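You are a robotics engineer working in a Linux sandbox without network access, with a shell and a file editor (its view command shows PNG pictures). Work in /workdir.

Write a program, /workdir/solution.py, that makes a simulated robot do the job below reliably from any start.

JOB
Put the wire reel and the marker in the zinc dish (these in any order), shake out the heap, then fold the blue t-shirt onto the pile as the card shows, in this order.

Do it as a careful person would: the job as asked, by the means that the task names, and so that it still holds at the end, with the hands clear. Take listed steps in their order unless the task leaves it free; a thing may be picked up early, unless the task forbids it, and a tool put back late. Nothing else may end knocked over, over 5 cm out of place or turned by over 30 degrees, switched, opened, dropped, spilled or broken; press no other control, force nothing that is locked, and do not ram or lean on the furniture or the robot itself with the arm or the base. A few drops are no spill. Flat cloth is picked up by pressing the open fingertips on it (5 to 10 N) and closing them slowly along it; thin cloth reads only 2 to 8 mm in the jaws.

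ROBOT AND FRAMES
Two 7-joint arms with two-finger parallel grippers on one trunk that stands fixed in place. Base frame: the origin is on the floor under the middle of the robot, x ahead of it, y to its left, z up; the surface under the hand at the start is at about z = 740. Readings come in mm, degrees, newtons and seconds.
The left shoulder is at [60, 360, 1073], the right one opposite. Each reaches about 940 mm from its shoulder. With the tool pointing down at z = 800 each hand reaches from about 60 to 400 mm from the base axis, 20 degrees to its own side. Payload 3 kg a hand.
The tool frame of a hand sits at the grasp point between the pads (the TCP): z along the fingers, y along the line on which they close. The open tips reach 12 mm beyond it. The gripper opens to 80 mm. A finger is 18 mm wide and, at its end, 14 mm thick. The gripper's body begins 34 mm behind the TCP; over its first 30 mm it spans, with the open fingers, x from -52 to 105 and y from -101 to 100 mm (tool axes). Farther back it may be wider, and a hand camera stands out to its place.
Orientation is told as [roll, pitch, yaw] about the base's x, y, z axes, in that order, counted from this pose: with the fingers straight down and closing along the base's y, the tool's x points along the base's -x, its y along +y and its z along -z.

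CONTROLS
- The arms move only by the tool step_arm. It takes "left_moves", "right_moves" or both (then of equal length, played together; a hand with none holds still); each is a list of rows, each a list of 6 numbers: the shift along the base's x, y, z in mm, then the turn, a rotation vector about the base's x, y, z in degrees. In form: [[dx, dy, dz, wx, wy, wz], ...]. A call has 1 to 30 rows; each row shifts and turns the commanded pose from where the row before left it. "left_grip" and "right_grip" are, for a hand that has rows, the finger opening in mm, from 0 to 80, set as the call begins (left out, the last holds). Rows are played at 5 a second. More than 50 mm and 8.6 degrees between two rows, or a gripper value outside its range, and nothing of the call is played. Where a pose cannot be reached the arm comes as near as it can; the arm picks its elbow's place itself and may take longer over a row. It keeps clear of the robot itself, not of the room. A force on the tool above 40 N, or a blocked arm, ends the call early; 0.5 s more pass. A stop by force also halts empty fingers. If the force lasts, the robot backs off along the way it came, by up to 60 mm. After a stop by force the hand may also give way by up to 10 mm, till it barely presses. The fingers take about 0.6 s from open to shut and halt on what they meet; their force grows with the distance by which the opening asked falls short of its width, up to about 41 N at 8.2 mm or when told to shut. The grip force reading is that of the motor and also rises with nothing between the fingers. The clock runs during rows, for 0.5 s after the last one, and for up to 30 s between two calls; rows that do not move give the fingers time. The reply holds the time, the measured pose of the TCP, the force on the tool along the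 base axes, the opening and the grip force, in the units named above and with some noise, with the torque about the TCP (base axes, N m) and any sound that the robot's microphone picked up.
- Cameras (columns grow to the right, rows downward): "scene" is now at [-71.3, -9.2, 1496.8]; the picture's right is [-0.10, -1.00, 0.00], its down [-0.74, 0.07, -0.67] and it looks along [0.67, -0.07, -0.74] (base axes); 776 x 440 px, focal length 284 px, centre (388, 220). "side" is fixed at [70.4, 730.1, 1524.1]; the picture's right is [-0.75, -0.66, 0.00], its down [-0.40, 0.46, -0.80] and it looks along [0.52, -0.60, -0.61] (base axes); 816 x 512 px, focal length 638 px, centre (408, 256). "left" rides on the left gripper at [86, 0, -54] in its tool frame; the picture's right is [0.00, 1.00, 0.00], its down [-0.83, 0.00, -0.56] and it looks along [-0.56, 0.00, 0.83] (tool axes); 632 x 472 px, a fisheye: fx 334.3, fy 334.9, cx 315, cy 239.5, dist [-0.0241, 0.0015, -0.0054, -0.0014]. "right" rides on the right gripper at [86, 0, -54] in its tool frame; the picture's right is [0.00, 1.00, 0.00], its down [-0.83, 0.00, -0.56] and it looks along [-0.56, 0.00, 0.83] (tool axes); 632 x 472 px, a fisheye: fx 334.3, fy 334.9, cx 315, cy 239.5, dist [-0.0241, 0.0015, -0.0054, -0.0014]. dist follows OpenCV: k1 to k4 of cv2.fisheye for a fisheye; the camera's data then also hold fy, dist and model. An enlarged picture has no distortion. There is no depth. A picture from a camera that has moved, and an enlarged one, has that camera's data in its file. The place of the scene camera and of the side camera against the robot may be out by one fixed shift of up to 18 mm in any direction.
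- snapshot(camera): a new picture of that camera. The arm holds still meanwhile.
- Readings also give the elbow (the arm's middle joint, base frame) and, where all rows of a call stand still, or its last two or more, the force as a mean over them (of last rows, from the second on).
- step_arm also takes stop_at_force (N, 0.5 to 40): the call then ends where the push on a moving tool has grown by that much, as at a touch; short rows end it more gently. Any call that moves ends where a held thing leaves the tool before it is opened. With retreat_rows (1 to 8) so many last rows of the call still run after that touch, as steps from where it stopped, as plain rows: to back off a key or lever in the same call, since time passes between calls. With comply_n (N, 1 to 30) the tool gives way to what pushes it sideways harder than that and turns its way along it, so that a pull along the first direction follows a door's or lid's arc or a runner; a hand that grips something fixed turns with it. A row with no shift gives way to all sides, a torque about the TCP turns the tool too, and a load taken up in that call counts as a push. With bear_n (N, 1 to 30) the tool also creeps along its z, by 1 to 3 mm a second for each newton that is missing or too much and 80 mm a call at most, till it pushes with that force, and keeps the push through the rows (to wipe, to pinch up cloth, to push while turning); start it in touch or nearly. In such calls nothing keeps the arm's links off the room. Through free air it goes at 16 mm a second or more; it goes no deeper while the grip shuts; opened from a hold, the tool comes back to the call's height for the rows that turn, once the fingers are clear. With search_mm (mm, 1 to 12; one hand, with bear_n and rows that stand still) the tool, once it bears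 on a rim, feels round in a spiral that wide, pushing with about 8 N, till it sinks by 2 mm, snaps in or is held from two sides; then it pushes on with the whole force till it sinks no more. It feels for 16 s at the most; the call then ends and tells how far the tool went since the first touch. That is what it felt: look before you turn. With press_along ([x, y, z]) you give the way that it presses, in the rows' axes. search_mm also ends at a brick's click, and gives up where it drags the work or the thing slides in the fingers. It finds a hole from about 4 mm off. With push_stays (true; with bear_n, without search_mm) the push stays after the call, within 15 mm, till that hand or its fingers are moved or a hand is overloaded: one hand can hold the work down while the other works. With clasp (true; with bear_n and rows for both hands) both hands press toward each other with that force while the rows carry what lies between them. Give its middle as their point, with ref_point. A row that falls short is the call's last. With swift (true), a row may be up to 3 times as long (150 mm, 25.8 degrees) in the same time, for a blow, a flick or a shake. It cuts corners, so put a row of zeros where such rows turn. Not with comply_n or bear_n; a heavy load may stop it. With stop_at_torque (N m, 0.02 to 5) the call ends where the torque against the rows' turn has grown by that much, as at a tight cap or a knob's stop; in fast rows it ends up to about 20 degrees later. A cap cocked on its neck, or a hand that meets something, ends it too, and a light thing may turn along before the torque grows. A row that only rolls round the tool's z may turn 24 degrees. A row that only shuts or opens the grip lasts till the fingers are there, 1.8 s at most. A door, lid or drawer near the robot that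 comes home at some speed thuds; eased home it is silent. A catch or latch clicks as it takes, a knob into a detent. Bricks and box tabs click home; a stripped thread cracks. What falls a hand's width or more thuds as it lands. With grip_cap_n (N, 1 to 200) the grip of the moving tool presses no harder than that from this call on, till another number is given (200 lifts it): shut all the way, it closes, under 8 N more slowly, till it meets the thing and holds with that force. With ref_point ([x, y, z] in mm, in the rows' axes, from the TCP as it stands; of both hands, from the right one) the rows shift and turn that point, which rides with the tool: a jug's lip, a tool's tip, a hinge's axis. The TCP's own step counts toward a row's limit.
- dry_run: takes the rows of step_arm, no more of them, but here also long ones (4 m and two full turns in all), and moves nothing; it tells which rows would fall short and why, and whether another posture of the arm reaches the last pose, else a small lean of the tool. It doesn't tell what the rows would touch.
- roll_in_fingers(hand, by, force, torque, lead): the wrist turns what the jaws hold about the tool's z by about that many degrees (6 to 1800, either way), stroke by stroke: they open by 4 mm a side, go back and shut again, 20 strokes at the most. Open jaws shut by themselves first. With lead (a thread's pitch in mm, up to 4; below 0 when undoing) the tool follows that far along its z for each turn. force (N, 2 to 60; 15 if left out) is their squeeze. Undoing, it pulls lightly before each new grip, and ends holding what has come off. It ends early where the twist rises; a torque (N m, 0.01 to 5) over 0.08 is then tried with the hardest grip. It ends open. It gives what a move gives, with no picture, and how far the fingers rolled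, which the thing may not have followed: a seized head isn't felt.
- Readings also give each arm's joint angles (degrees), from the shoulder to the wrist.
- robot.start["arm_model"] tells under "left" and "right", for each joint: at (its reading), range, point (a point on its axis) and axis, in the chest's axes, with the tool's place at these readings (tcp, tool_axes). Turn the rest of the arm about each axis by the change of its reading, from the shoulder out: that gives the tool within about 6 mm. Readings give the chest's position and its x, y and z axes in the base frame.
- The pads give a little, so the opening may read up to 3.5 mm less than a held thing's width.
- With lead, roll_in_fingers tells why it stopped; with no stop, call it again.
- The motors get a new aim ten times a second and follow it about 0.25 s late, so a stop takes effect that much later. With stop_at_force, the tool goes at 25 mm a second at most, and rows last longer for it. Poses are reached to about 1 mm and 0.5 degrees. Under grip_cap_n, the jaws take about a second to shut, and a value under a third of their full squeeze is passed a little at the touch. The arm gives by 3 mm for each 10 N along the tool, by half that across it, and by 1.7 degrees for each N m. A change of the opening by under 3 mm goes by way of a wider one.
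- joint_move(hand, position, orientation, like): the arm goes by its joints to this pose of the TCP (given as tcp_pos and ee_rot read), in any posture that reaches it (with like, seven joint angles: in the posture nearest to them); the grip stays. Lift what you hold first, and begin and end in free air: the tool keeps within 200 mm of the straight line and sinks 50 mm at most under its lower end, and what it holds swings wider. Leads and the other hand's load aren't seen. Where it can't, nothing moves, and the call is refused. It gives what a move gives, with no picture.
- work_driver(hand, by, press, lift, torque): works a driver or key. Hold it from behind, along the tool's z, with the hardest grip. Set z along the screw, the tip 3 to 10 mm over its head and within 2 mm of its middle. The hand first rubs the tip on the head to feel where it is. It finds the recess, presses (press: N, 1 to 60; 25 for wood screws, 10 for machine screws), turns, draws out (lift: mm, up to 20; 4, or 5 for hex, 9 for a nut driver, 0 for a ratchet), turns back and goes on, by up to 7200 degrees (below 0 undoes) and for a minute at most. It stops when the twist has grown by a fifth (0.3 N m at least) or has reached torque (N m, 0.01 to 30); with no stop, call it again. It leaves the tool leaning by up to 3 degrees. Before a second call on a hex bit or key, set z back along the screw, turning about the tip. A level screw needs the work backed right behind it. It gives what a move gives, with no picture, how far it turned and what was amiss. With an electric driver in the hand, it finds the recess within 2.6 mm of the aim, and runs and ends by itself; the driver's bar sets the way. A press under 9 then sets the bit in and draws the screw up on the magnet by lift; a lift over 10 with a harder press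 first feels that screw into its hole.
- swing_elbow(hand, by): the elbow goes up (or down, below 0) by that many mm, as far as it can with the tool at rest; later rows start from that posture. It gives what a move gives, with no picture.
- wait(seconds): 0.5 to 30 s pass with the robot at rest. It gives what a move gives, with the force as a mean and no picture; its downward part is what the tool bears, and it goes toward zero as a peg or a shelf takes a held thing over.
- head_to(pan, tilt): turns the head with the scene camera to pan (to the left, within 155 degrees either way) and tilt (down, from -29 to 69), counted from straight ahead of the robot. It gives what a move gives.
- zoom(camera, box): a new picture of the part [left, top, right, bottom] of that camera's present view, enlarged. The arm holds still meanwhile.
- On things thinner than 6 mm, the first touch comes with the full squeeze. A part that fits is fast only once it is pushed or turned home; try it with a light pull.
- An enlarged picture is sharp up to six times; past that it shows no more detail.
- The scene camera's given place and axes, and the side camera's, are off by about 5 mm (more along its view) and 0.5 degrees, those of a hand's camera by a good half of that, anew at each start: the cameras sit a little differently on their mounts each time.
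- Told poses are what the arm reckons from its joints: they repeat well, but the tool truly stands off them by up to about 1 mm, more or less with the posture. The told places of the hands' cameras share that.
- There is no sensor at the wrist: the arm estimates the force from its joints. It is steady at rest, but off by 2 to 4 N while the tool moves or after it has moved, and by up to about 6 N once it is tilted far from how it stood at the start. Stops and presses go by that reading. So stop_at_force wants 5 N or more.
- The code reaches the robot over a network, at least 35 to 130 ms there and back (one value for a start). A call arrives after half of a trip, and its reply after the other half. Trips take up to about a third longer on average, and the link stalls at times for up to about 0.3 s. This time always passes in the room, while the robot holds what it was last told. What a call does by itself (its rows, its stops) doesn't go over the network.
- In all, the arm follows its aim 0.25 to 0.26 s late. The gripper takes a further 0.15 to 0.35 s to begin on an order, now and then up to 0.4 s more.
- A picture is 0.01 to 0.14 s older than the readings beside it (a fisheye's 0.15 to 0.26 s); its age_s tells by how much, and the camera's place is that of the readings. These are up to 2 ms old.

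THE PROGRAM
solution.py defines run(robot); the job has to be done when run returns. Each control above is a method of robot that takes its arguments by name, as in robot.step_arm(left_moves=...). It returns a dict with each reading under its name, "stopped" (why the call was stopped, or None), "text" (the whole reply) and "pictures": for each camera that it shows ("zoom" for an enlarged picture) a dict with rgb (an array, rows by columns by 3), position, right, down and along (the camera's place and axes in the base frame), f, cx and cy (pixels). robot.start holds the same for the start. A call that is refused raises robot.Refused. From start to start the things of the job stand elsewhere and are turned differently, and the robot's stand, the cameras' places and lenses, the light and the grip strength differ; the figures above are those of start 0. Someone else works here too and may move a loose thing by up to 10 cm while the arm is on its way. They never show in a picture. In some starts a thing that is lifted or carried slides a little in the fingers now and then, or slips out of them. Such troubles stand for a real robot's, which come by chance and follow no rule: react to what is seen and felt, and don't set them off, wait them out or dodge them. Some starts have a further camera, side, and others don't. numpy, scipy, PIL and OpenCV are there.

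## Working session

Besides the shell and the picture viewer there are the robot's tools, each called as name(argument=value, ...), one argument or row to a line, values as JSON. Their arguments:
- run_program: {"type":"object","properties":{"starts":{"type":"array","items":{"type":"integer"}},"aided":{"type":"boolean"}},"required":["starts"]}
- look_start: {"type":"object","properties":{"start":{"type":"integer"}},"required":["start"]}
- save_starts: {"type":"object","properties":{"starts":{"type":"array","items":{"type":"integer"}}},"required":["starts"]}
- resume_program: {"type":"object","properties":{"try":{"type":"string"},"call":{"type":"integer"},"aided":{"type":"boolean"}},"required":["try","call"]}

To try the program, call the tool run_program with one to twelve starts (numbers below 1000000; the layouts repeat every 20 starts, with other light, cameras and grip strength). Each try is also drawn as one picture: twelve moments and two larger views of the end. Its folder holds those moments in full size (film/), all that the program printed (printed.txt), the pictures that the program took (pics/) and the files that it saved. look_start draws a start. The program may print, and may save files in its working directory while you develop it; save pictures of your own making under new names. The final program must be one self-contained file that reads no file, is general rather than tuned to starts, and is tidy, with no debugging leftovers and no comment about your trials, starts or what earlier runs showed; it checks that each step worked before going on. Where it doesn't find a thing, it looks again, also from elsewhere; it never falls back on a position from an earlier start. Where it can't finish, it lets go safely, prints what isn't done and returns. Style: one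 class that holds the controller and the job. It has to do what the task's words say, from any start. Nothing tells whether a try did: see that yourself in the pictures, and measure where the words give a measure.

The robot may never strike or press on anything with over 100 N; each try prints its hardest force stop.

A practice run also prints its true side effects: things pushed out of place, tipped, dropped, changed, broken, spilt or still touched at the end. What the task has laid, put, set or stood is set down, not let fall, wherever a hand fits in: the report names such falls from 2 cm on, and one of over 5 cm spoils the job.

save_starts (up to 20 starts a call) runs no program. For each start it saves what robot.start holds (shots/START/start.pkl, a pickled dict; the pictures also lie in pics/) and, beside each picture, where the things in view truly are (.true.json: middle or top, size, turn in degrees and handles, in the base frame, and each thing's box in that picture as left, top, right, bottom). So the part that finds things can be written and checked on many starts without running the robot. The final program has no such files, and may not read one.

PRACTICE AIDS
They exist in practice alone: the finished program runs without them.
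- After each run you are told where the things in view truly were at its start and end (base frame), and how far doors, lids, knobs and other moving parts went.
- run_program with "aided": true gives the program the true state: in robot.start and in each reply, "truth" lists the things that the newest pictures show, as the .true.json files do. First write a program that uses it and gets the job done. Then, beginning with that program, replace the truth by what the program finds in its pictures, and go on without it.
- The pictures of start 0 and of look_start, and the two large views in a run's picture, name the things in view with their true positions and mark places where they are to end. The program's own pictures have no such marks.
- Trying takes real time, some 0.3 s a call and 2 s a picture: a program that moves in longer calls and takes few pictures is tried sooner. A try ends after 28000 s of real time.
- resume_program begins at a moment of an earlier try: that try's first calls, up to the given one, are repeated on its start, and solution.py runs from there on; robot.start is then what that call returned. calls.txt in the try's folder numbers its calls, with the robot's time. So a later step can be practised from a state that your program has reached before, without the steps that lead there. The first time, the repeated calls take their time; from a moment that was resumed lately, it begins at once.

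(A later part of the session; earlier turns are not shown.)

View /workdir/dev/out/a.png

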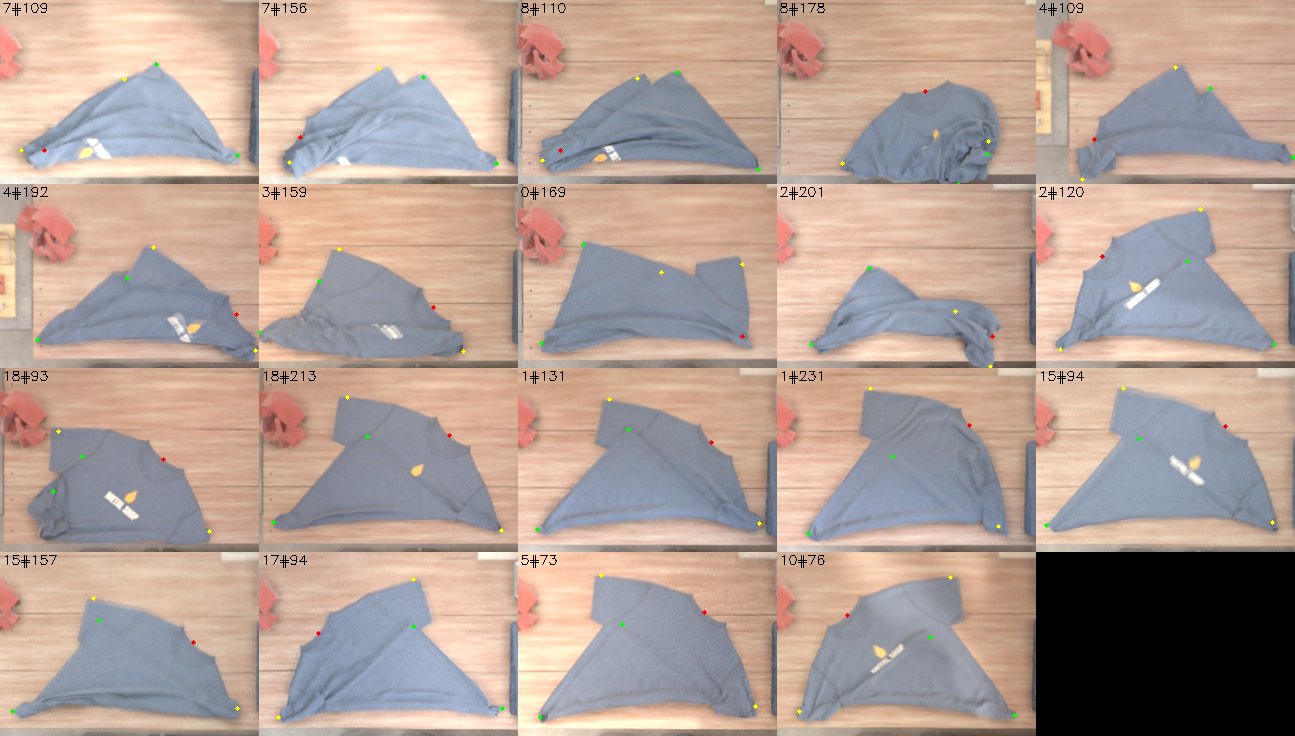

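```bash
cd /workdir; ls; ls dev dev/p dev/sim; wc -l dev/p/*.py; cat dev/p/a_head.py
```

```text
__pycache__
dev
pics
runs
shots
solution.py
start0
dev:
_t.py
air.py
cam.py
col.py
dig.py
expA.py
expB.py
expC.py
expD.py
expE.py
lg.sh
lib.py
mk.sh
out
p
pr.sh
rv.py
sheet.py
show.py
sim
t.sh
v1.py
v2.py
v3.py
v4.py
v5.py
v6.py
v7.py
v8.py
v9.py
var.py

dev/p:
a_head.py
b_motion.py
c_things.py
d_unfold.py
e_fold.py
z_debug.py

dev/sim:
c1.py
cloth.py
e1.py
e2.py
ex.py
f1.py
f2.py
f3.py
heap0.npy
heap1.npy
heap10.npy
heap11.npy
heap2.npy
heap3.npy
heap4.npy
heap5.npy
heap6.npy
heap7.npy
jit.py
k1.py
log.txt
run1.py
s1.py
t1.py
t2.py
u1.py
u2.py
vs.sh
world.py
  270 dev/p/a_head.py
  190 dev/p/b_motion.py
   93 dev/p/c_things.py
  208 dev/p/d_unfold.py
  122 dev/p/e_fold.py
   31 dev/p/z_debug.py
  914 total
"""Clears the table, shakes out the blue t-shirt and folds it onto the pile.

Lengths are in mm and angles in degrees, in the base frame. A hand's pose is the vector
[x, y, z, yaw, lean_x, lean_y]: the tool turned by yaw about the vertical, and its fingers
then leant that many degrees toward +x and +y. Places on the shirt are (u, v): across from
its middle, and down from the neck points.
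"""
import cv2
import numpy as np
from scipy import ndimage, optimize
from scipy.spatial.transform import Rotation

HANDS = ('left', 'right')
SIDE = {'left': 1, 'right': -1}
OTHER = {'left': 'right', 'right': 'left'}
SHOULDER = {hand: np.array([60., 360. * side, 1073.]) for hand, side in SIDE.items()}
REST_JOINTS = [10, -33, 10, 100, 5, 113, 20]
SIDEWAYS_JOINTS = [0, 10, -10, 115, 95, 70, -115]
TABLE = 740.
TABLE_EDGE = 245.
UNDER_SHELF = 1430.
MAX_TABLE_LEAN = 28.
HANG_X, HANG_Z, SPREAD_X = 600., 1640., 520.  # where one hand and two hands hold the shirt up
COLLAR_X = 210.  # where the neck lies while the shirt is folded

# The map of the table: cell size, and the place of every cell.
CELL = 2.5
CORNER = np.array([110., -1050.])
GRID = np.stack(np.meshgrid(np.arange(CORNER[0], 1050, CELL), np.arange(CORNER[1], 600, CELL), indexing='ij'), -1)

# Half the outline of a t-shirt that lies flat, from the back of the neck to the hem.
HALF_SHIRT = np.array([(0, 22), (45, 16), (76, 0), (95, 18), (216, 70), (369, 188), (280, 312), (245, 275), (245, 680)], float)
SHIRT = np.r_[HALF_SHIRT, HALF_SHIRT[:0:-1] * [-1, 1]]
SHIRT_LENGTH = 680.
PARTS = {'collar': lambda u, v: v < 66, 'hem': lambda u, v: v > 500, 'body': lambda u, v: (v > 340) | (u > 175) & (v < 72)}
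FOLDED_WIDTH, FOLDED_LENGTH = 280., 360.
DISH_SIZE = np.array([164., 134.])
PILE_SIZE, PILE_TOP = np.array([362., 278.]), 779.

# For each loose thing: its size from above, half its height, its hue against the wood, its place across the dish.
THINGS = {'wire reel': ((48, 48), 14, -127, 29), 'marker': ((111, 18), 9, -84, -27)}


class Failed(Exception):
    """A step could not be done."""


def unit(vector):
    return np.asarray(vector, float) / max(np.linalg.norm(vector), 1e-9)


def bearing(vector):
    return np.degrees(np.arctan2(vector[1], vector[0]))


def heading(angle):
    return np.array([np.cos(np.radians(angle)), np.sin(np.radians(angle))])


def wrap(angle, period=360.):
    return (angle + period / 2) % period - period / 2


def attitude(pose):
    return Rotation.from_rotvec([pose[5], -pose[4], 0], degrees=True) * Rotation.from_euler('z', pose[3], degrees=True)


def project(picture, points):
    """Pixels of points in a picture; NaN where they are out of view."""
    offset = np.asarray(points, float) - picture['position']
    x, y, z = (offset @ np.asarray(picture[axis], float) for axis in ('right', 'down', 'along'))
    radius = np.hypot(x, y) + 1e-9
    angle = np.arctan2(radius, z)
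    if 'dist' in picture:
        spread = angle * np.polyval([*picture['dist'][::-1], 1], angle ** 2)
    else:
        spread = np.tan(angle)
    column = picture['cx'] + picture['f'] * spread * x / radius
    row = picture['cy'] + picture.get('fy', picture['f']) * spread * y / radius
    rows, columns = picture['rgb'].shape[:2]
    seen = (angle < 1.02) & (column >= 0) & (column <= columns - 1) & (row >= 0) & (row <= rows - 1)
    return np.where(seen[..., None], np.stack([column, row], -1), np.nan)


def sample(picture, points):
    """Colours of a grid of points, and how far to trust each: not at all out of view or behind the open fingers."""
    pixels = np.nan_to_num(project(picture, points), nan=-9).astype(np.float32)
    rows, columns = picture['rgb'].shape[:2]
    margin = np.minimum(pixels, [columns, rows] - pixels).min(-1)
    if 'dist' in picture:
        across, down = np.moveaxis(pixels - [picture['cx'], picture['cy']], -1, 0)
        between = np.minimum(0.31 * picture['f'] - np.abs(across), 0.58 * picture['f'] - down)
        margin = np.minimum(margin, np.maximum(0.24 * picture['f'] - down, between))
    colours = cv2.remap(picture['rgb'], pixels[..., 0], pixels[..., 1], cv2.INTER_LINEAR)
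    return colours.astype(np.float32), np.clip(margin / 20, 0, 1)


def at_height(points, z):
    return np.concatenate([points, np.full(points.shape[:-1] + (1,), z)], -1)


def tint(colours, channel, blur=1.):
    """Log ratio of the green (1) or blue (2) channel to the red one."""
    colours = cv2.GaussianBlur(colours, (0, 0), blur) + 3
    return np.log(colours[..., channel] / colours[..., 0])


def to_cells(points):
    return (np.asarray(points, float) - CORNER) / CELL


def lookup(field, points):
    return ndimage.map_coordinates(field, np.moveaxis(to_cells(points), -1, 0), order=1, mode='nearest')


def region(polygon):
    """The map's cells inside a polygon."""
    mask = np.zeros(GRID.shape[:2], np.uint8)
    cv2.fillPoly(mask, [np.round(to_cells(polygon)[:, ::-1] * 8).astype(np.int32)], 1, shift=3)
    return mask > 0


def depth_inside(mask):
    """Distance of every cell from the mask's edge, negative outside."""
    inside, outside = (cv2.distanceTransform(m.astype(np.uint8), cv2.DIST_L2, 5) for m in (mask, ~mask))
    return CELL * np.where(mask, inside - 0.5, 0.5 - outside)


def blobs(mask):
    """The connected parts of a mask, largest first."""
    labels, count = ndimage.label(mask)
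    sizes = np.bincount(labels.ravel())[1:]
    return [labels == k + 1 for k in np.argsort(-sizes)[:6]]


def resample(polygon, step):
    """Evenly spaced points round a closed polygon."""
    ring = np.r_[polygon, polygon[:1]]
    along = np.r_[0, np.cumsum(np.linalg.norm(np.diff(ring, axis=0), axis=1))]
    marks = np.linspace(0, along[-1], max(8, int(along[-1] / step)), endpoint=False)
    return np.stack([np.interp(marks, along, ring[:, k]) for k in (0, 1)], 1)


def outline(mask, step=5.):
    """Points round a mask, anticlockwise."""
    contours = cv2.findContours(mask.astype(np.uint8), cv2.RETR_EXTERNAL, cv2.CHAIN_APPROX_NONE)[0]
    points = max(contours, key=len)[:, 0, ::-1] * CELL + CORNER
    points = resample(ndimage.gaussian_filter1d(points, 1.5, axis=0, mode='wrap'), step)
    return points if cv2.contourArea(points.astype(np.float32), True) > 0 else points[::-1]


def rectangle(mask):
    """Middle, size (long side first) and bearing of the long side of the smallest rectangle round a mask."""
    middle, size, angle = cv2.minAreaRect(outline(mask, 2.5).astype(np.float32))
    return np.array(middle), np.sort(size)[::-1], wrap(angle + 90 * (size[0] < size[1]), 180)


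def box(middle, size, angle):
    """The corners of a rectangle."""
    return middle + np.array([(1, 1), (-1, 1), (-1, -1), (1, -1)]) * size / 2 @ [heading(angle), heading(angle + 90)]


def place(frame, points):
    """Table places of shirt places (u, v). A frame is x, y of the neck and the bearing from there to the hem."""
    return frame[:2] + np.asarray(points, float) @ [heading(frame[2] + 90), heading(frame[2])]


def unplace(frame, points):
    return (np.asarray(points, float) - frame[:2]) @ np.transpose([heading(frame[2] + 90), heading(frame[2])])


def side_view(picture, top, width=210.):
    """Cloth that hangs from a point, seen on the upright plane through it: points, cloth mask, mask of what is in view."""
    across = heading(bearing(top - picture['position']) + 90)
    heights, offsets = np.meshgrid(np.arange(top[2] + 30, TABLE - 120, -3.), np.arange(-width, width, 3.), indexing='ij')
    points = np.dstack([top[:2] + offsets[..., None] * across, heights])
    colours, weight = sample(picture, points)
    seen = ndimage.binary_erosion(weight > 0, iterations=2, border_value=1)
    blue, bright = tint(colours, 2, 0.8), colours.mean(-1)
    core = seen & (np.abs(offsets) < width - 130) & (bright < np.percentile(bright[seen], 70))
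    if core.sum() < 50:
        return points, np.zeros_like(seen), seen
    cloth, room = np.percentile(blue[core], 90), np.percentile(blue[seen], 25)
    darkness = np.log((np.median(bright[seen & (blue < room + 0.1)]) + 3) / (bright + 3))
    mask = seen & ((blue - room) / max(cloth - room, 0.4) + 0.45 * np.clip(darkness, -1, 0.8) > 0.6) & (bright < 205)
    parts = blobs(ndimage.binary_opening(mask)) or [mask]
    mask = max(parts, key=lambda part: (part & core).sum())
    return points, ndimage.binary_fill_holes(mask), seen


def lowest(points, mask, seen):
    """The lowest point of hanging cloth."""
    rows = np.flatnonzero(mask.any(1))[-3:]
    if not len(rows):
        raise Failed('the hanging shirt is not in sight')
    return points[rows][mask[rows]].mean(0)


def print_mask(colours, cloth):
    """Where the light print shows on the dark cloth."""
    red = cv2.GaussianBlur(colours[..., 0], (0, 0), 1.)
    around = ndimage.median_filter(red[::4, ::4], 9).repeat(4, 0).repeat(4, 1)[:red.shape[0], :red.shape[1]]
    return ndimage.binary_erosion(cloth, iterations=5) & (red > 1.5 * around + 8)


def fit_shirt(mask, part):
    """The frame in which a part of the flat shirt's outline fits the mask best, and how far off it is on average."""
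    depth, edge, rim = depth_inside(mask), outline(mask, 15.), resample(SHIRT, 8.)
    rim = rim[PARTS[part](np.abs(rim[:, 0]), rim[:, 1])]

    def misses(frame):
        points = place(frame, rim)
        return np.where(points[:, 0] > TABLE_EDGE + 8, lookup(depth, points), 25.)

    # First guesses put the middle of the neck or of the hem at each point of the edge in turn.
    anchor, turn = ((0, 22), 90) if part == 'collar' else ((0, SHIRT_LENGTH), -90)
    angles = [bearing(chord) + turn for chord in np.roll(edge, -9, 0) - np.roll(edge, 9, 0)]
    guesses = [np.r_[point - place(np.array([0, 0, angle]), anchor), angle] for point, angle in zip(edge, angles)]
    guesses.sort(key=lambda frame: np.minimum(np.abs(misses(frame)), 30).mean())
    best = min((optimize.least_squares(misses, guess, loss='cauchy', f_scale=5., x_scale=[1, 1, 0.2], max_nfev=30)
                for guess in guesses[:12]), key=lambda result: result.cost)
    return best.x, np.minimum(np.abs(best.fun), 30).mean()


def find_dish(blueness):
    """Middle and bearing of the long side of the grey rectangle that stands out best from the wood, or None."""
    grey = np.interp(blueness, [0.08, 0.25, 0.7, 0.85], [0, 1, 1, 0])
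    grey[ndimage.binary_dilation(blueness < -0.5, iterations=4)] = 0.8
    offsets = np.stack(np.mgrid[-56:57, -56:57], -1) * CELL
    in_reach = (np.linalg.norm(GRID - SHOULDER['right'][:2], axis=-1) < 860) & (np.abs(GRID[..., 0] - 575) < 265)
    best = (0.45, None)
    for angle in range(0, 180, 5):
        beyond = (np.abs(offsets @ np.transpose([heading(angle), heading(angle + 90)])) - DISH_SIZE / 2 - 4).max(-1)
        inside, ring = (beyond <= 0) & (beyond > -40), (beyond > 0) & (beyond < 22)
        score = cv2.filter2D(grey.astype(np.float32), -1, inside / inside.sum() - ring / ring.sum()) * in_reach
        best = max(best, (score.max(), (GRID[np.unravel_index(score.argmax(), score.shape)], angle)), key=lambda entry: entry[0])
    return best[1]


def find_pile(blueness):
    """The rectangle round the blue patch that is most like a folded shirt, or None."""
    parts = [ndimage.binary_fill_holes(part) for part in blobs(ndimage.binary_opening((blueness > 0.7) & (GRID[..., 0] > TABLE_EDGE), iterations=3))]
    fits = [(np.abs(rectangle(part)[1] / PILE_SIZE - 1).sum() + 2 * abs(part.sum() * CELL ** 2 / PILE_SIZE.prod() - 0.95), rectangle(part)) for part in parts]
    return min([fit for fit in fits if fit[0] < 0.7], key=lambda fit: fit[0], default=(0, None))[1]


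def find_thing(name, colours, blueness):
    """The rectangle round a loose thing in a top view, or None."""
    size, _, hue, _ = THINGS[name]
    wood = (np.abs(blueness) < 0.12) & (colours.min(-1) > 10)
    green, blue = (tint(colours, channel, 0.6) for channel in (1, 2))
    chroma = np.stack([green, blue - green], -1)
    chroma -= np.median(chroma[wood], 0)
    strength, off_hue = chroma @ heading(hue), np.abs(chroma @ heading(hue + 90))
    vivid = (strength > 0.24) & (off_hue < 0.38 * strength) & (GRID[..., 0] > TABLE_EDGE) & (GRID[..., 1] < 480)
    fits = []
    for part in blobs(ndimage.binary_opening(ndimage.binary_closing(vivid, iterations=3), iterations=2)):
        peak = np.percentile(strength[part], 75)
        core = ndimage.binary_closing(part & (strength > 0.45 * peak), iterations=3)
        if core.sum() > 50:
            fits.append((np.abs(rectangle(core)[1] - size).sum() / 40 + 0.35 / peak, rectangle(core)))
    return min([fit for fit in fits if fit[0] < 2], key=lambda fit: fit[0], default=(0, None))[1]


def meet(rays):
    """The point nearest to some rays (origin, point on it), and its largest distance from them."""
    planes = [np.eye(3) - np.outer(unit(point - origin), unit(point - origin)) for origin, point in rays]
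    nearest = np.linalg.lstsq(sum(planes), sum(plane @ ray[0] for plane, ray in zip(planes, rays)), rcond=None)[0]
    return nearest, max(np.linalg.norm(plane @ (nearest - ray[0])) for plane, ray in zip(planes, rays))
```

```bash
cd /workdir/dev; cat p/b_motion.py p/c_things.py
```

```text
class Job:
    """The controller and the job."""

    def __init__(self, robot):
        self.robot = robot
        self.now = dict(robot.start)
        self.overview = None  # the pictures of the table, if nothing has moved since they were taken
        self.lane = 0.  # y of the strip of table in which the shirt is worked on
        self.taken = GRID[..., 0] < TABLE_EDGE  # cells in which the shirt is not looked for

    # ---- moving ----

    def call(self, name, **arguments):
        reply = getattr(self.robot, name)(**arguments)
        self.now.update(reply)
        if name != 'snapshot':
            self.overview = None
        return reply

    def pose(self, hand):
        position = np.array(self.now[hand + '_tcp_pos'], float)
        turn = Rotation.from_euler('xyz', self.now[hand + '_ee_rot'], degrees=True)
        fingers = turn.apply([0, 0, -1])
        lean = unit(fingers[:2]) * np.degrees(np.arccos(np.clip(-fingers[2], -1, 1)))
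        yaw = bearing((attitude([0, 0, 0, 0, *lean]).inv() * turn).apply([1, 0, 0]))
        outward = bearing(position - SHOULDER[hand])
        return np.r_[position, outward + wrap(yaw - outward), lean]

    def opening(self, hand):
        return self.now[hand + '_gripper_width']

    @staticmethod
    def lean_needed(hand, position):
        """The least lean away from the shoulder (toward it, if negative) that leaves the wrist well in reach."""
        offset = position - SHOULDER[hand]
        leans = np.array(sorted(range(-40, 111, 2), key=abs), float)
        sin, cos = np.sin(np.radians(leans)), np.cos(np.radians(leans))
        span = np.hypot(np.hypot(*offset[:2]) - 210 * sin - 88 * cos, offset[2] + 210 * cos - 88 * sin)
        comfort = np.interp(leans, [0, MAX_TABLE_LEAN], [670, 706])
        return leans[np.argmin(np.maximum(0, np.maximum(span - comfort, 255 - span)))]

    def aim(self, hand, point, z, yaw=None, lean=None):
        """A pose at a point of the table's map and a height, leaning as asked or as the reach needs."""
        position = np.r_[point[:2], z]
        if lean is None:
            lean = self.lean_needed(hand, position)
        if np.ndim(lean) == 0:
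            lean = lean * unit((position - SHOULDER[hand])[:2])
        return np.r_[position, self.pose(hand)[3] if yaw is None else yaw, lean]

    def raised(self, hand, by):
        return self.pose(hand) + [0, 0, by, 0, 0, 0]

    def move(self, paths, step=100., grip=None, pause=0, **options):
        """Takes each hand through its poses in rows of at most step mm. Tells whether it went all the way."""
        paths = {hand: np.vstack([self.pose(hand), poses]) for hand, poses in paths.items()}
        if not {'bear_n', 'stop_at_force'} & set(options):
            options['swift'] = True
        turn_step = 22. if 'swift' in options else 7.5
        rows = {hand: [] for hand in paths}
        for leg in range(max(map(len, paths.values())) - 1):
            ends = {hand: path[np.minimum([leg, leg + 1], len(path) - 1)] for hand, path in paths.items()}
            count = max(max(np.linalg.norm((b - a)[:3]) / step, np.linalg.norm((b - a)[3:]) / turn_step) for a, b in ends.values())
            for hand, (a, b) in ends.items():
                poses = np.linspace(a, b, max(1, int(np.ceil(count))) + 1)
                rows[hand] += [[*(q - p)[:3], *(attitude(q) * attitude(p).inv()).as_rotvec(degrees=True)] for p, q in zip(poses, poses[1:])]
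        for hand in paths:
            rows[hand] = np.array(rows[hand] + [[0] * 6] * pause).tolist()
            width = grip.get(hand) if isinstance(grip, dict) else grip
            if width is not None:
                options[hand + '_grip'] = width
        for first in range(0, max(map(len, rows.values())), 30):
            if self.call('step_arm', **{hand + '_moves': rows[hand][first:first + 30] for hand in paths}, **options)['stopped']:
                return False
        return all(np.linalg.norm((self.pose(hand) - path[-1])[:3]) < 25 for hand, path in paths.items())

    def repose(self, hand, pose, joints):
        """Takes a hand to a pose through free air, with the arm in the posture nearest to some joint angles."""
        try:
            self.call('joint_move', hand=hand, position=pose[:3].tolist(), like=joints,
                      orientation=attitude(pose).as_euler('xyz', degrees=True).tolist())
        except self.robot.Refused:
            P('   refused')
            self.move({hand: [pose]})

    def carry(self, paths, step=100., **options):
        """A move during which the shirt has to stay in the hands that hold it."""
        holding = [hand for hand in HANDS if self.holds([hand])]
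        if not self.move(paths, step, **options) or not self.holds(holding):
            raise Failed('the shirt slipped out or the hand met something')

    def stand(self, hands, rows=1, grip=None, **options):
        """Rows without a shift, for the fingers or for bearing down."""
        for hand in hands:
            options[hand + '_moves'] = [[0] * 6] * rows
            if grip is not None:
                options[hand + '_grip'] = grip
        return self.call('step_arm', **options)

    def rest(self):
        """Brings both hands to where their cameras overlook the table."""
        goals = {hand: self.aim(hand, (330, self.lane + 210 * SIDE[hand]), 1400, 0, 0) for hand in HANDS}
        if any(np.abs(self.pose(hand) - goals[hand]).max() > 8 or self.opening(hand) < 75 for hand in HANDS):
            self.move({hand: [self.raised(hand, max(0, 880 - self.pose(hand)[2])), goals[hand]] for hand in HANDS}, 140, 80, pause=1)
        for hand in HANDS:
            if np.abs(np.subtract(self.now[hand + '_joint angles'], REST_JOINTS)).max() > 35:
                self.repose(hand, goals[hand], REST_JOINTS)

    # ---- seeing ----

    def snapshot(self, camera):
        return self.call('snapshot', camera=camera)['pictures'][camera]

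    @staticmethod
    def top_view(pictures, z=TABLE + 3):
        """The table from above: its colours, and each cell's blueness from 0 (bare wood) to 1 (the shirts)."""
        points = at_height(GRID, z)
        colours, blueness, total = 0, 0, 1e-12
        for picture in pictures:
            seen, weight = sample(picture, points)
            blue = tint(seen, 2)
            on_table = (weight > 0.5) & (GRID[..., 0] > 260) & (np.abs(GRID[..., 1] + 100) < 600)
            wood, shirt = np.percentile(blue[on_table], [25, 97])
            blue = (blue - wood) / max(shirt - wood, 0.6)
            weight = weight * (1000 / np.linalg.norm(points - picture['position'], axis=-1)) ** 12
            colours, blueness, total = colours + seen * weight[..., None], blueness + blue * weight, total + weight
        return (colours / total[..., None]).astype(np.float32), blueness / total

    def overlook(self):
        """The hands' pictures of the whole table."""
        self.rest()
        if not self.overview:
            self.overview = [self.snapshot(hand) for hand in HANDS]
        return self.overview

    def peek(self, hand, point, z, yaw=0.):
        """A picture from close above a point, in which the fingers do not hide it."""
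        self.move({hand: [self.aim(hand, point[:2] + (86 - 0.3 * (z + 54 - TABLE)) * heading(yaw), z, yaw)]}, 140, pause=1)
        return self.snapshot(hand)

    def search(self, what, finder):
        """What a finder makes of the hands' pictures, taken from further places till it finds something."""
        for point in (None, (480, -380), (600, 50), (650, -560)):
            found = finder(self.overlook() if point is None else [self.peek('right', np.array(point), 1220)])
            if found is not None:
                return found
        raise Failed(f'the {what} was not found')

    def look(self, z=TABLE + 3):
        """The cells that the shirt covers."""
        self.colours, blueness = self.top_view(self.overlook(), z)
        parts = blobs(ndimage.binary_opening((blueness > 0.7) & ~self.taken, iterations=2))
        if not parts:
            raise Failed('the shirt is not in sight')
        return ndimage.binary_fill_holes(parts[0])

    # ---- handling cloth ----

    @staticmethod
    def tip_drop(pose, opening):
        """How far the lowest corner of the fingertips is under the TCP."""
        corners = [(x, y * (opening / 2 + 10), -12) for x in (-9, 9) for y in (-1, 1)]
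        return -attitude(pose).apply(corners)[:, 2].min()

    def yaw_for(self, hand, point, closing, turn=0.):
        """The yaw that closes the fingers along a bearing and leaves the wrist room to turn further by turn."""
        outward = bearing(point[:2] - SHOULDER[hand][:2])
        yaws = outward + wrap(closing + np.array([90, -90]) - outward)
        return min(yaws, key=lambda yaw: max(abs(yaw - outward), 0.9 * abs(yaw + turn + 20 * SIDE[hand])))

    def pinch(self, poses, opening=44):
        """Presses the open fingertips on the cloth and shuts them. Tells whether every hand holds some."""
        paths = {}
        for hand, pose in poses.items():
            low = pose + [0, 0, self.tip_drop(pose, opening) + 8, 0, 0, 0]
            paths[hand] = [self.aim(hand, pose, max(low[2] + 70, 880), pose[3]), low + [0, 0, 30, 0, 0, 0], low]
        self.move(paths, 140, opening)
        self.stand(poses, 2, bear_n=7)
        self.stand(poses, 1, 0, bear_n=7)
        return self.holds(poses)

    def holds(self, hands):
        return all(0.8 < self.opening(hand) < 27 for hand in hands)

    def let_go(self, hands, opening=40):
        """Opens the fingers and draws them out of the cloth."""
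        self.stand(hands, 1, opening)
        self.move({hand: [self.aim(hand, self.pose(hand), self.pose(hand)[2] + 90)] for hand in hands})


    # ---- clearing the table ----

    def locate(self, name, pictures):
        """Where a loose thing is, and the bearing of its long side, or None."""
        z = TABLE + THINGS[name][1]
        sightings = [(picture['position'], find_thing(name, *self.top_view([picture], z))) for picture in pictures]
        sightings = [(origin, found) for origin, found in sightings if found]
        if not sightings:
            return None
        point, miss = meet([(origin, np.r_[found[0], z]) for origin, found in sightings])
        if len(sightings) < 2 or miss > 20 or point[2] < z + 30:
            point = np.r_[sightings[-1][1][0], z]
        return point, sightings[-1][1][2]

    def pick(self, name, point, angle, clearance):
        """Takes a loose thing with the right hand, after a close look from where it is about to reach down."""
        length, width = THINGS[name][0]
        opening = min(80, width + clearance)
        for _ in range(4):
            yaw = self.yaw_for('right', point, angle + 90) if length > width else 0.
            self.move({'right': [self.aim('right', point, 1000, yaw)]}, 140, 80)
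            found = find_thing(name, *self.top_view([self.peek('right', point, point[2] + 150, yaw)], point[2] + 5))
            if found is None:
                return False
            shift, point, angle = np.linalg.norm(found[0] - point[:2]), np.r_[found[0], point[2]], found[2]
            if shift < 25:
                break
        yaw = self.yaw_for('right', point, angle + 90) if length > width else 0.
        goal = self.aim('right', point, point[2], yaw)
        goal[2] += self.tip_drop(goal, opening) + 3 - THINGS[name][1]
        self.move({'right': [goal + [0, 0, 70, 0, 0, 0], goal + [0, 0, 32, 0, 0, 0]]}, 60, opening)
        self.move({'right': [goal]}, 8, stop_at_force=10)
        if self.pose('right')[2] < goal[2] + 8:
            self.stand(['right'], 1, 0)
        if width - 22 < self.opening('right') < width + 12 and self.opening('right') > 8:
            return True
        self.let_go(['right'], opening)
        return False

    def put_in_dish(self, name, dish):
        """Carries the held thing to the dish, low over its rim, and sets it down in it. Tells whether that went well."""
        grasp, held = self.pose('right'), self.opening('right')
        yaw = self.yaw_for('right', dish[0], dish[1] + 90 * (THINGS[name][0][0] > THINGS[name][0][1]))

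        def carried(poses, step, **options):
            self.move({'right': poses}, step, **options)
            return self.opening('right') > held - 9

        spot = dish[0] + THINGS[name][3] * heading(wrap(dish[1] + 90, 180))
        goal = self.aim('right', spot, grasp[2], yaw, max(8, self.lean_needed('right', np.r_[spot, TABLE])))
        over = goal + [0, 0, 44, 0, 0, 0]
        beside = over + [-30, 170, 0, 0, 0, 0]
        high = max(950 if grasp[1] > beside[1] + 250 else 850, grasp[2] + 60)
        placed = carried([self.aim('right', grasp, high), self.aim('right', beside, high, yaw), beside], 80) and carried([over], 45)
        placed = placed and carried([goal], 6, stop_at_force=6)
        if placed and self.pose('right')[2] > goal[2] + 20:
            placed = False
            if carried([over, beside], 45):
                carried([beside - [0, 0, 48, 0, 0, 0]], 6, stop_at_force=6)
        self.let_go(['right'], min(80, held + 13))
        return placed

    def clear_table(self):
        """Puts the loose things in the dish, till each has been set down there and is seen there."""
        def dish_in(pictures):
            return find_dish(self.top_view(pictures, TABLE + 13)[1])

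        dish, unsettled = None, set()
        for _ in range(10):
            rough = self.search('dish', dish_in)
            if dish is None or np.linalg.norm(rough[0] - dish[0]) > 28:
                dish = dish_in([self.peek('right', rough[0], 1060)]) or rough
            inside = depth_inside(region(box(dish[0], DISH_SIZE, dish[1])))
            for name in THINGS:
                point, angle = self.search(name, lambda pictures: self.locate(name, pictures))
                P('   thing', name, point, angle, dish[0], dish[1])
                in_dish = lookup(inside, [point[:2]])[0] > 0
                if name in unsettled or not in_dish:
                    unsettled.discard(name)
                    if self.pick(name, point + [0, 0, 4 * in_dish], angle, 18 if in_dish else 60) and not self.put_in_dish(name, dish):
                        unsettled.add(name)
                    break
            else:
                return dish
        raise Failed('the reel and the marker are not both in the dish')

    def survey(self, dish):
        """Notes where the pile is, and lays the lane for the shirt clear of it."""
        self.pile = self.search('pile', lambda pictures: find_pile(self.top_view(pictures, PILE_TOP - 8)[1]))
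        self.lane = np.clip(box(*self.pile)[:, 1].max() + 515, -70, 0)
        behind_dish = (GRID[..., 0] > 830) & (GRID[..., 1] < dish[0][1] + 230)
        self.taken |= region(box(self.pile[0], self.pile[1] + 40, self.pile[2])) | region(box(dish[0], DISH_SIZE + 30, dish[1])) | behind_dish
```

```bash
cd /workdir/dev; cat p/d_unfold.py
```

```text
    # ---- shaking out ----

    def hang_pose(self, hand, z):
        point = np.array([HANG_X, self.lane])
        return self.aim(hand, point, z, bearing(point - SHOULDER[hand][:2]))

    @staticmethod
    def facing(point, angle, distance, lean=66.):
        """A pose that points at a point along a bearing. At this lean the hand's camera looks about level."""
        return np.r_[point[:2] - distance * heading(angle), point[2], angle, lean * heading(angle)]

    def shake(self, hands, by=90.):
        ends = {hand: self.aim(hand, self.pose(hand), self.pose(hand)[2] + by) for hand in hands}
        self.carry({hand: [ends[hand], self.pose(hand)] * 2 for hand in hands}, 140)

    def grab_heap(self, hand):
        """Takes hold of the shirt anywhere."""
        for z in (850, 805, None, None):
            depth = depth_inside(self.look(z - 60 if z else TABLE))
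            point = GRID[depth > 0.7 * depth.max()].mean(0)
            point = GRID[depth > 0.5 * depth.max()][np.linalg.norm(GRID[depth > 0.5 * depth.max()] - point, axis=1).argmin()]
            yaw = self.yaw_for(hand, point, 90)
            if z:
                self.move({hand: [self.aim(hand, point, 980, yaw), self.aim(hand, point, z, yaw)]}, 120, 80)
                self.stand([hand], 1, 0)
            else:
                self.pinch({hand: self.aim(hand, point, TABLE, yaw)}, 70)
            if self.holds([hand]):
                return
        raise Failed('the shirt could not be picked up')

    def hang_up(self, holder):
        """Lets the shirt hang from one hand, with the other hand open beside it."""
        free = OTHER[holder]
        paths = {holder: [self.aim(holder, self.pose(holder), max(1000, self.pose(holder)[2])), self.hang_pose(holder, HANG_Z)],
                 free: [self.aim(free, (500, self.lane + 340 * SIDE[free]), 1150, -60 * SIDE[free])]}
        if self.holds([free]):
            self.carry({hand: [self.aim(hand, (HANG_X - 30, self.lane + y * SIDE[hand]), z, -40 * SIDE[hand])]
                        for hand, y, z in ((holder, 50, 1330), (free, 260, 1230))}, 120)
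            self.stand([free], 1, 80)
            paths[holder][0] = self.pose(holder)
        self.carry(paths, 120, grip={free: 80})
        self.shake([holder], -110)

    def take_lowest(self, holder):
        """Grasps the lowest point of the hanging shirt, a sleeve or a corner of the hem. Gives the span then held."""
        taker, top = OTHER[holder], self.pose(holder)[:3]
        for _ in range(3):
            level = np.clip(lowest(*side_view(self.snapshot('scene'), top))[2], 885, 1300)
            rays = []
            for angle in (108, 70):
                self.repose(taker, self.facing([HANG_X, self.lane, level + 5], -angle * SIDE[taker], 290), SIDEWAYS_JOINTS)
                picture = self.snapshot(taker)
                rays.append((picture['position'], lowest(*side_view(picture, top))))
            bottom = meet(rays)[0]
            P('   lowest', level, bottom, meet(rays)[1])
            bottom = np.r_[np.clip(bottom[:2], top[:2] - 150, top[:2] + 150), max(bottom[2] + 28, 880)]
            angle = -80 * SIDE[taker]
            self.carry({taker: [self.facing(bottom, angle, 130, 72), self.facing(bottom, angle, -12, 72)]})
            self.stand([taker], 1, 0)
            if self.holds([taker]):
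                return np.linalg.norm(bottom - top)
            self.move({taker: [self.facing(bottom, angle, 200, 72)]}, grip=80)
        raise Failed('the lowest point of the shirt could not be grasped')

    def span(self):
        return np.linalg.norm((self.pose('left') - self.pose('right'))[:2])

    def sweep(self, span, way, step=100., twist=0., **options):
        """Takes an edge that both hands hold through places (x, y, z, turn), the turn counted from square to the robot."""
        self.carry({hand: [self.aim(hand, (x, y) + side * span / 2 * heading(90 + turn), z, turn - side * (90 + twist)) for x, y, z, turn in way]
                    for hand, side in SIDE.items()}, step, **options)

    def spread(self, span, twist=0.):
        """Holds the shirt up between the hands, square to the robot."""
        self.sweep(span, [(SPREAD_X, self.lane, UNDER_SHELF, 0)], twist=twist)

    def front_view(self):
        """The shirt between the hands as the head sees it: points, cloth mask and colours."""
        left, right = (self.pose(hand)[:3] for hand in HANDS)
        picture = self.snapshot('scene')
        points, mask, _ = side_view(picture, (left + right) / 2, max((left - right)[1] / 2 + 40, 330))
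        return points, mask, sample(picture, points)[0]

    def tighten(self, widest):
        """Widens the hold by as much as the upper edge sags."""
        for _ in range(2):
            points, mask, _ = self.front_view()
            span, middle = self.pose('left')[1] - self.pose('right')[1], mask.shape[1] // 2
            sag = self.pose('left')[2] - np.median(points[mask[:, middle - 15:middle + 15].argmax(0), 0, 2]) - 25
            wider = min(widest, np.hypot(span, 2 * max(sag, 0)))
            P('   sag', sag, span, wider)
            if wider < span + 8:
                return
            self.spread(wider)

    def lay(self, length, start, end, y, lead=0.45, surface=TABLE, hover=22., twist=0.):
        """Lays the hanging shirt down from its lower end on, the hands going from x = start to x = end, at first faster than they sink."""
        span, top = self.span(), min(surface + length + 25, UNDER_SHELF)
        start = min(start, SHOULDER['left'][0] + np.sqrt(915 ** 2 - (top - SHOULDER['left'][2]) ** 2 - (abs(y) - span / 2 + SHOULDER['left'][1]) ** 2))
        way = [(start + (end - start) * (t + lead * t * (1 - t)), y, top + (surface + hover - top) * t, 0) for t in np.linspace(0, 1, 15)]
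        self.sweep(span, way[:1], 70, twist, pause=2)
        self.sweep(span, way[1:], 120, twist)
        self.let_go(HANDS)

    def lay_sideways(self):
        """Lays the held edge down pointing away from the robot, where it can be taken up with the hands the other way round."""
        self.sweep(self.span(), [(520, -210, 1350, -45), (520, -260, 1130, -80), (520, -100, 930, -90), (520, 50, TABLE + 22, -90)], 70)
        self.let_go(HANDS)

    def pinch_mirrored(self, frame, spot, closing, turn, opening=44):
        """Pinches a place on the shirt and its mirror image, so that a turn brings the hands square to the robot.

        closing is counted from the shirt's length toward its side."""
        poses = {}
        for hand in HANDS:
            side = SIDE[hand] * np.sign(heading(frame[2]) @ heading(-turn))
            poses[hand] = self.aim(hand, place(frame, [side * spot[0], spot[1]]), TABLE, side * closing - turn - 90 * SIDE[hand])
        if self.pinch(poses, opening):
            return True
        self.let_go(HANDS)
        return False

    def lift(self, span, turn, twist=0.):
        """Lifts the pinched edge, turns it square to the robot and shakes the shirt."""
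        middle = (self.pose('left') + self.pose('right'))[:2] / 2
        self.sweep(span - 15, [(*middle, 880, -turn), (*(middle + [SPREAD_X, self.lane]) / 2, 1150, -turn / 2)])
        self.spread(span, twist)
        self.shake(HANDS)

    def open_in_air(self):
        """Shakes the shirt out, passing it from lowest point to lowest point till it hangs open between two far corners, and lays it down."""
        holder = next((hand for hand in HANDS if self.holds([hand])), None)
        if holder is None:
            holder = self.first
            self.grab_heap(holder)
        for _ in range(self.rounds):
            self.hang_up(holder)
            span, holder = self.take_lowest(holder), OTHER[holder]
            if span > 580:
                self.spread(span - 10)
                self.tighten(span + 30)
                self.shake(HANDS)
                area = self.front_view()[1].sum() * 9
                P('   diagonal', span, area)
                if area > 150e3:
                    break
        self.lay(480, 860, 310, self.lane, hover=60)

    def lay_by_hem(self, frame):
        """Lays the shirt down by the corners of its hem, so that the collar comes to lie open at the far side."""
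        turn = wrap(-frame[2], 180)
        if self.pinch_mirrored(frame, (230, SHIRT_LENGTH - 15), 45, turn):
            self.lift(455, turn)
            self.lay(670, 900, 260, self.lane, 0.6, hover=30)

    def lay_by_shoulders(self, frame, face_up):
        """Lays the shirt down by its shoulders: face down with the collar toward the robot, if the hands are the right way round for that."""
        hold_u, twist = self.holdings[0]
        spot = hold_u, np.interp(hold_u, *HALF_SHIRT[2:6].T) + 15
        turn = wrap(180 * face_up - frame[2])
        if abs(turn) > 105:
            turn = wrap(turn + 180)
        if not self.pinch_mirrored(frame, spot, -20, turn):
            return
        self.lift(2 * hold_u - 6, turn, twist)
        _, mask, colours = self.front_view()
        P('   shoulders', hold_u, twist, round(turn), mask.sum() * 9, print_mask(colours, mask).sum())
        if print_mask(colours, mask).sum() > 60:
            self.lay(SHIRT_LENGTH - spot[1], 940, COLLAR_X + 15 + spot[1], self.lane, twist=twist)
            self.holdings = self.holdings[1:] + self.holdings[:1]
        else:
            self.lay_sideways()

    def shake_out(self):
        """Gets the shirt to lie flat and face down, collar toward the robot. Gives its frame."""
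        self.call('head_to', pan=0, tilt=25)
        for _ in range(self.turns):
            try:
                mask = self.look()
                fits = {part: fit_shirt(mask, part) for part in PARTS}
                area, printed = mask.sum() * CELL ** 2, print_mask(self.colours, mask).sum()
                P('   fits', round(area), printed, *[x for part in PARTS for x in (part, fits[part][0], round(float(fits[part][1]), 1))])
                frame, miss = fits['body']
                if area > 240e3 and miss < 11:
                    if printed < 60 and abs(wrap(frame[2])) < 8 and abs(frame[0] - COLLAR_X) < 40:
                        return frame
                    self.lay_by_shoulders(frame, printed > 60)
                elif area > 120e3 and fits['collar'][1] < 4.6:
                    self.lay_by_shoulders(fits['collar'][0], printed > 60)
                elif area > 220e3 and fits['hem'][1] < 8:
                    self.lay_by_hem(fits['hem'][0])
                else:
                    self.open_in_air()
            except Failed as trouble:
                print(trouble)
                P('FAILED', trouble)
                self.put_down()
        raise Failed('the shirt does not lie flat')

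    def put_down(self):
        """Lowers what the hands still hold to the middle of the lane and lets go."""
        hands = [hand for hand in HANDS if self.holds([hand])]
        if hands:
            self.move({hand: [self.aim(hand, (700, self.lane + 130 * SIDE[hand]), 1250), self.aim(hand, (450, self.lane + 130 * SIDE[hand]), 850)]
                       for hand in hands})
            self.let_go(hands, 80)
```

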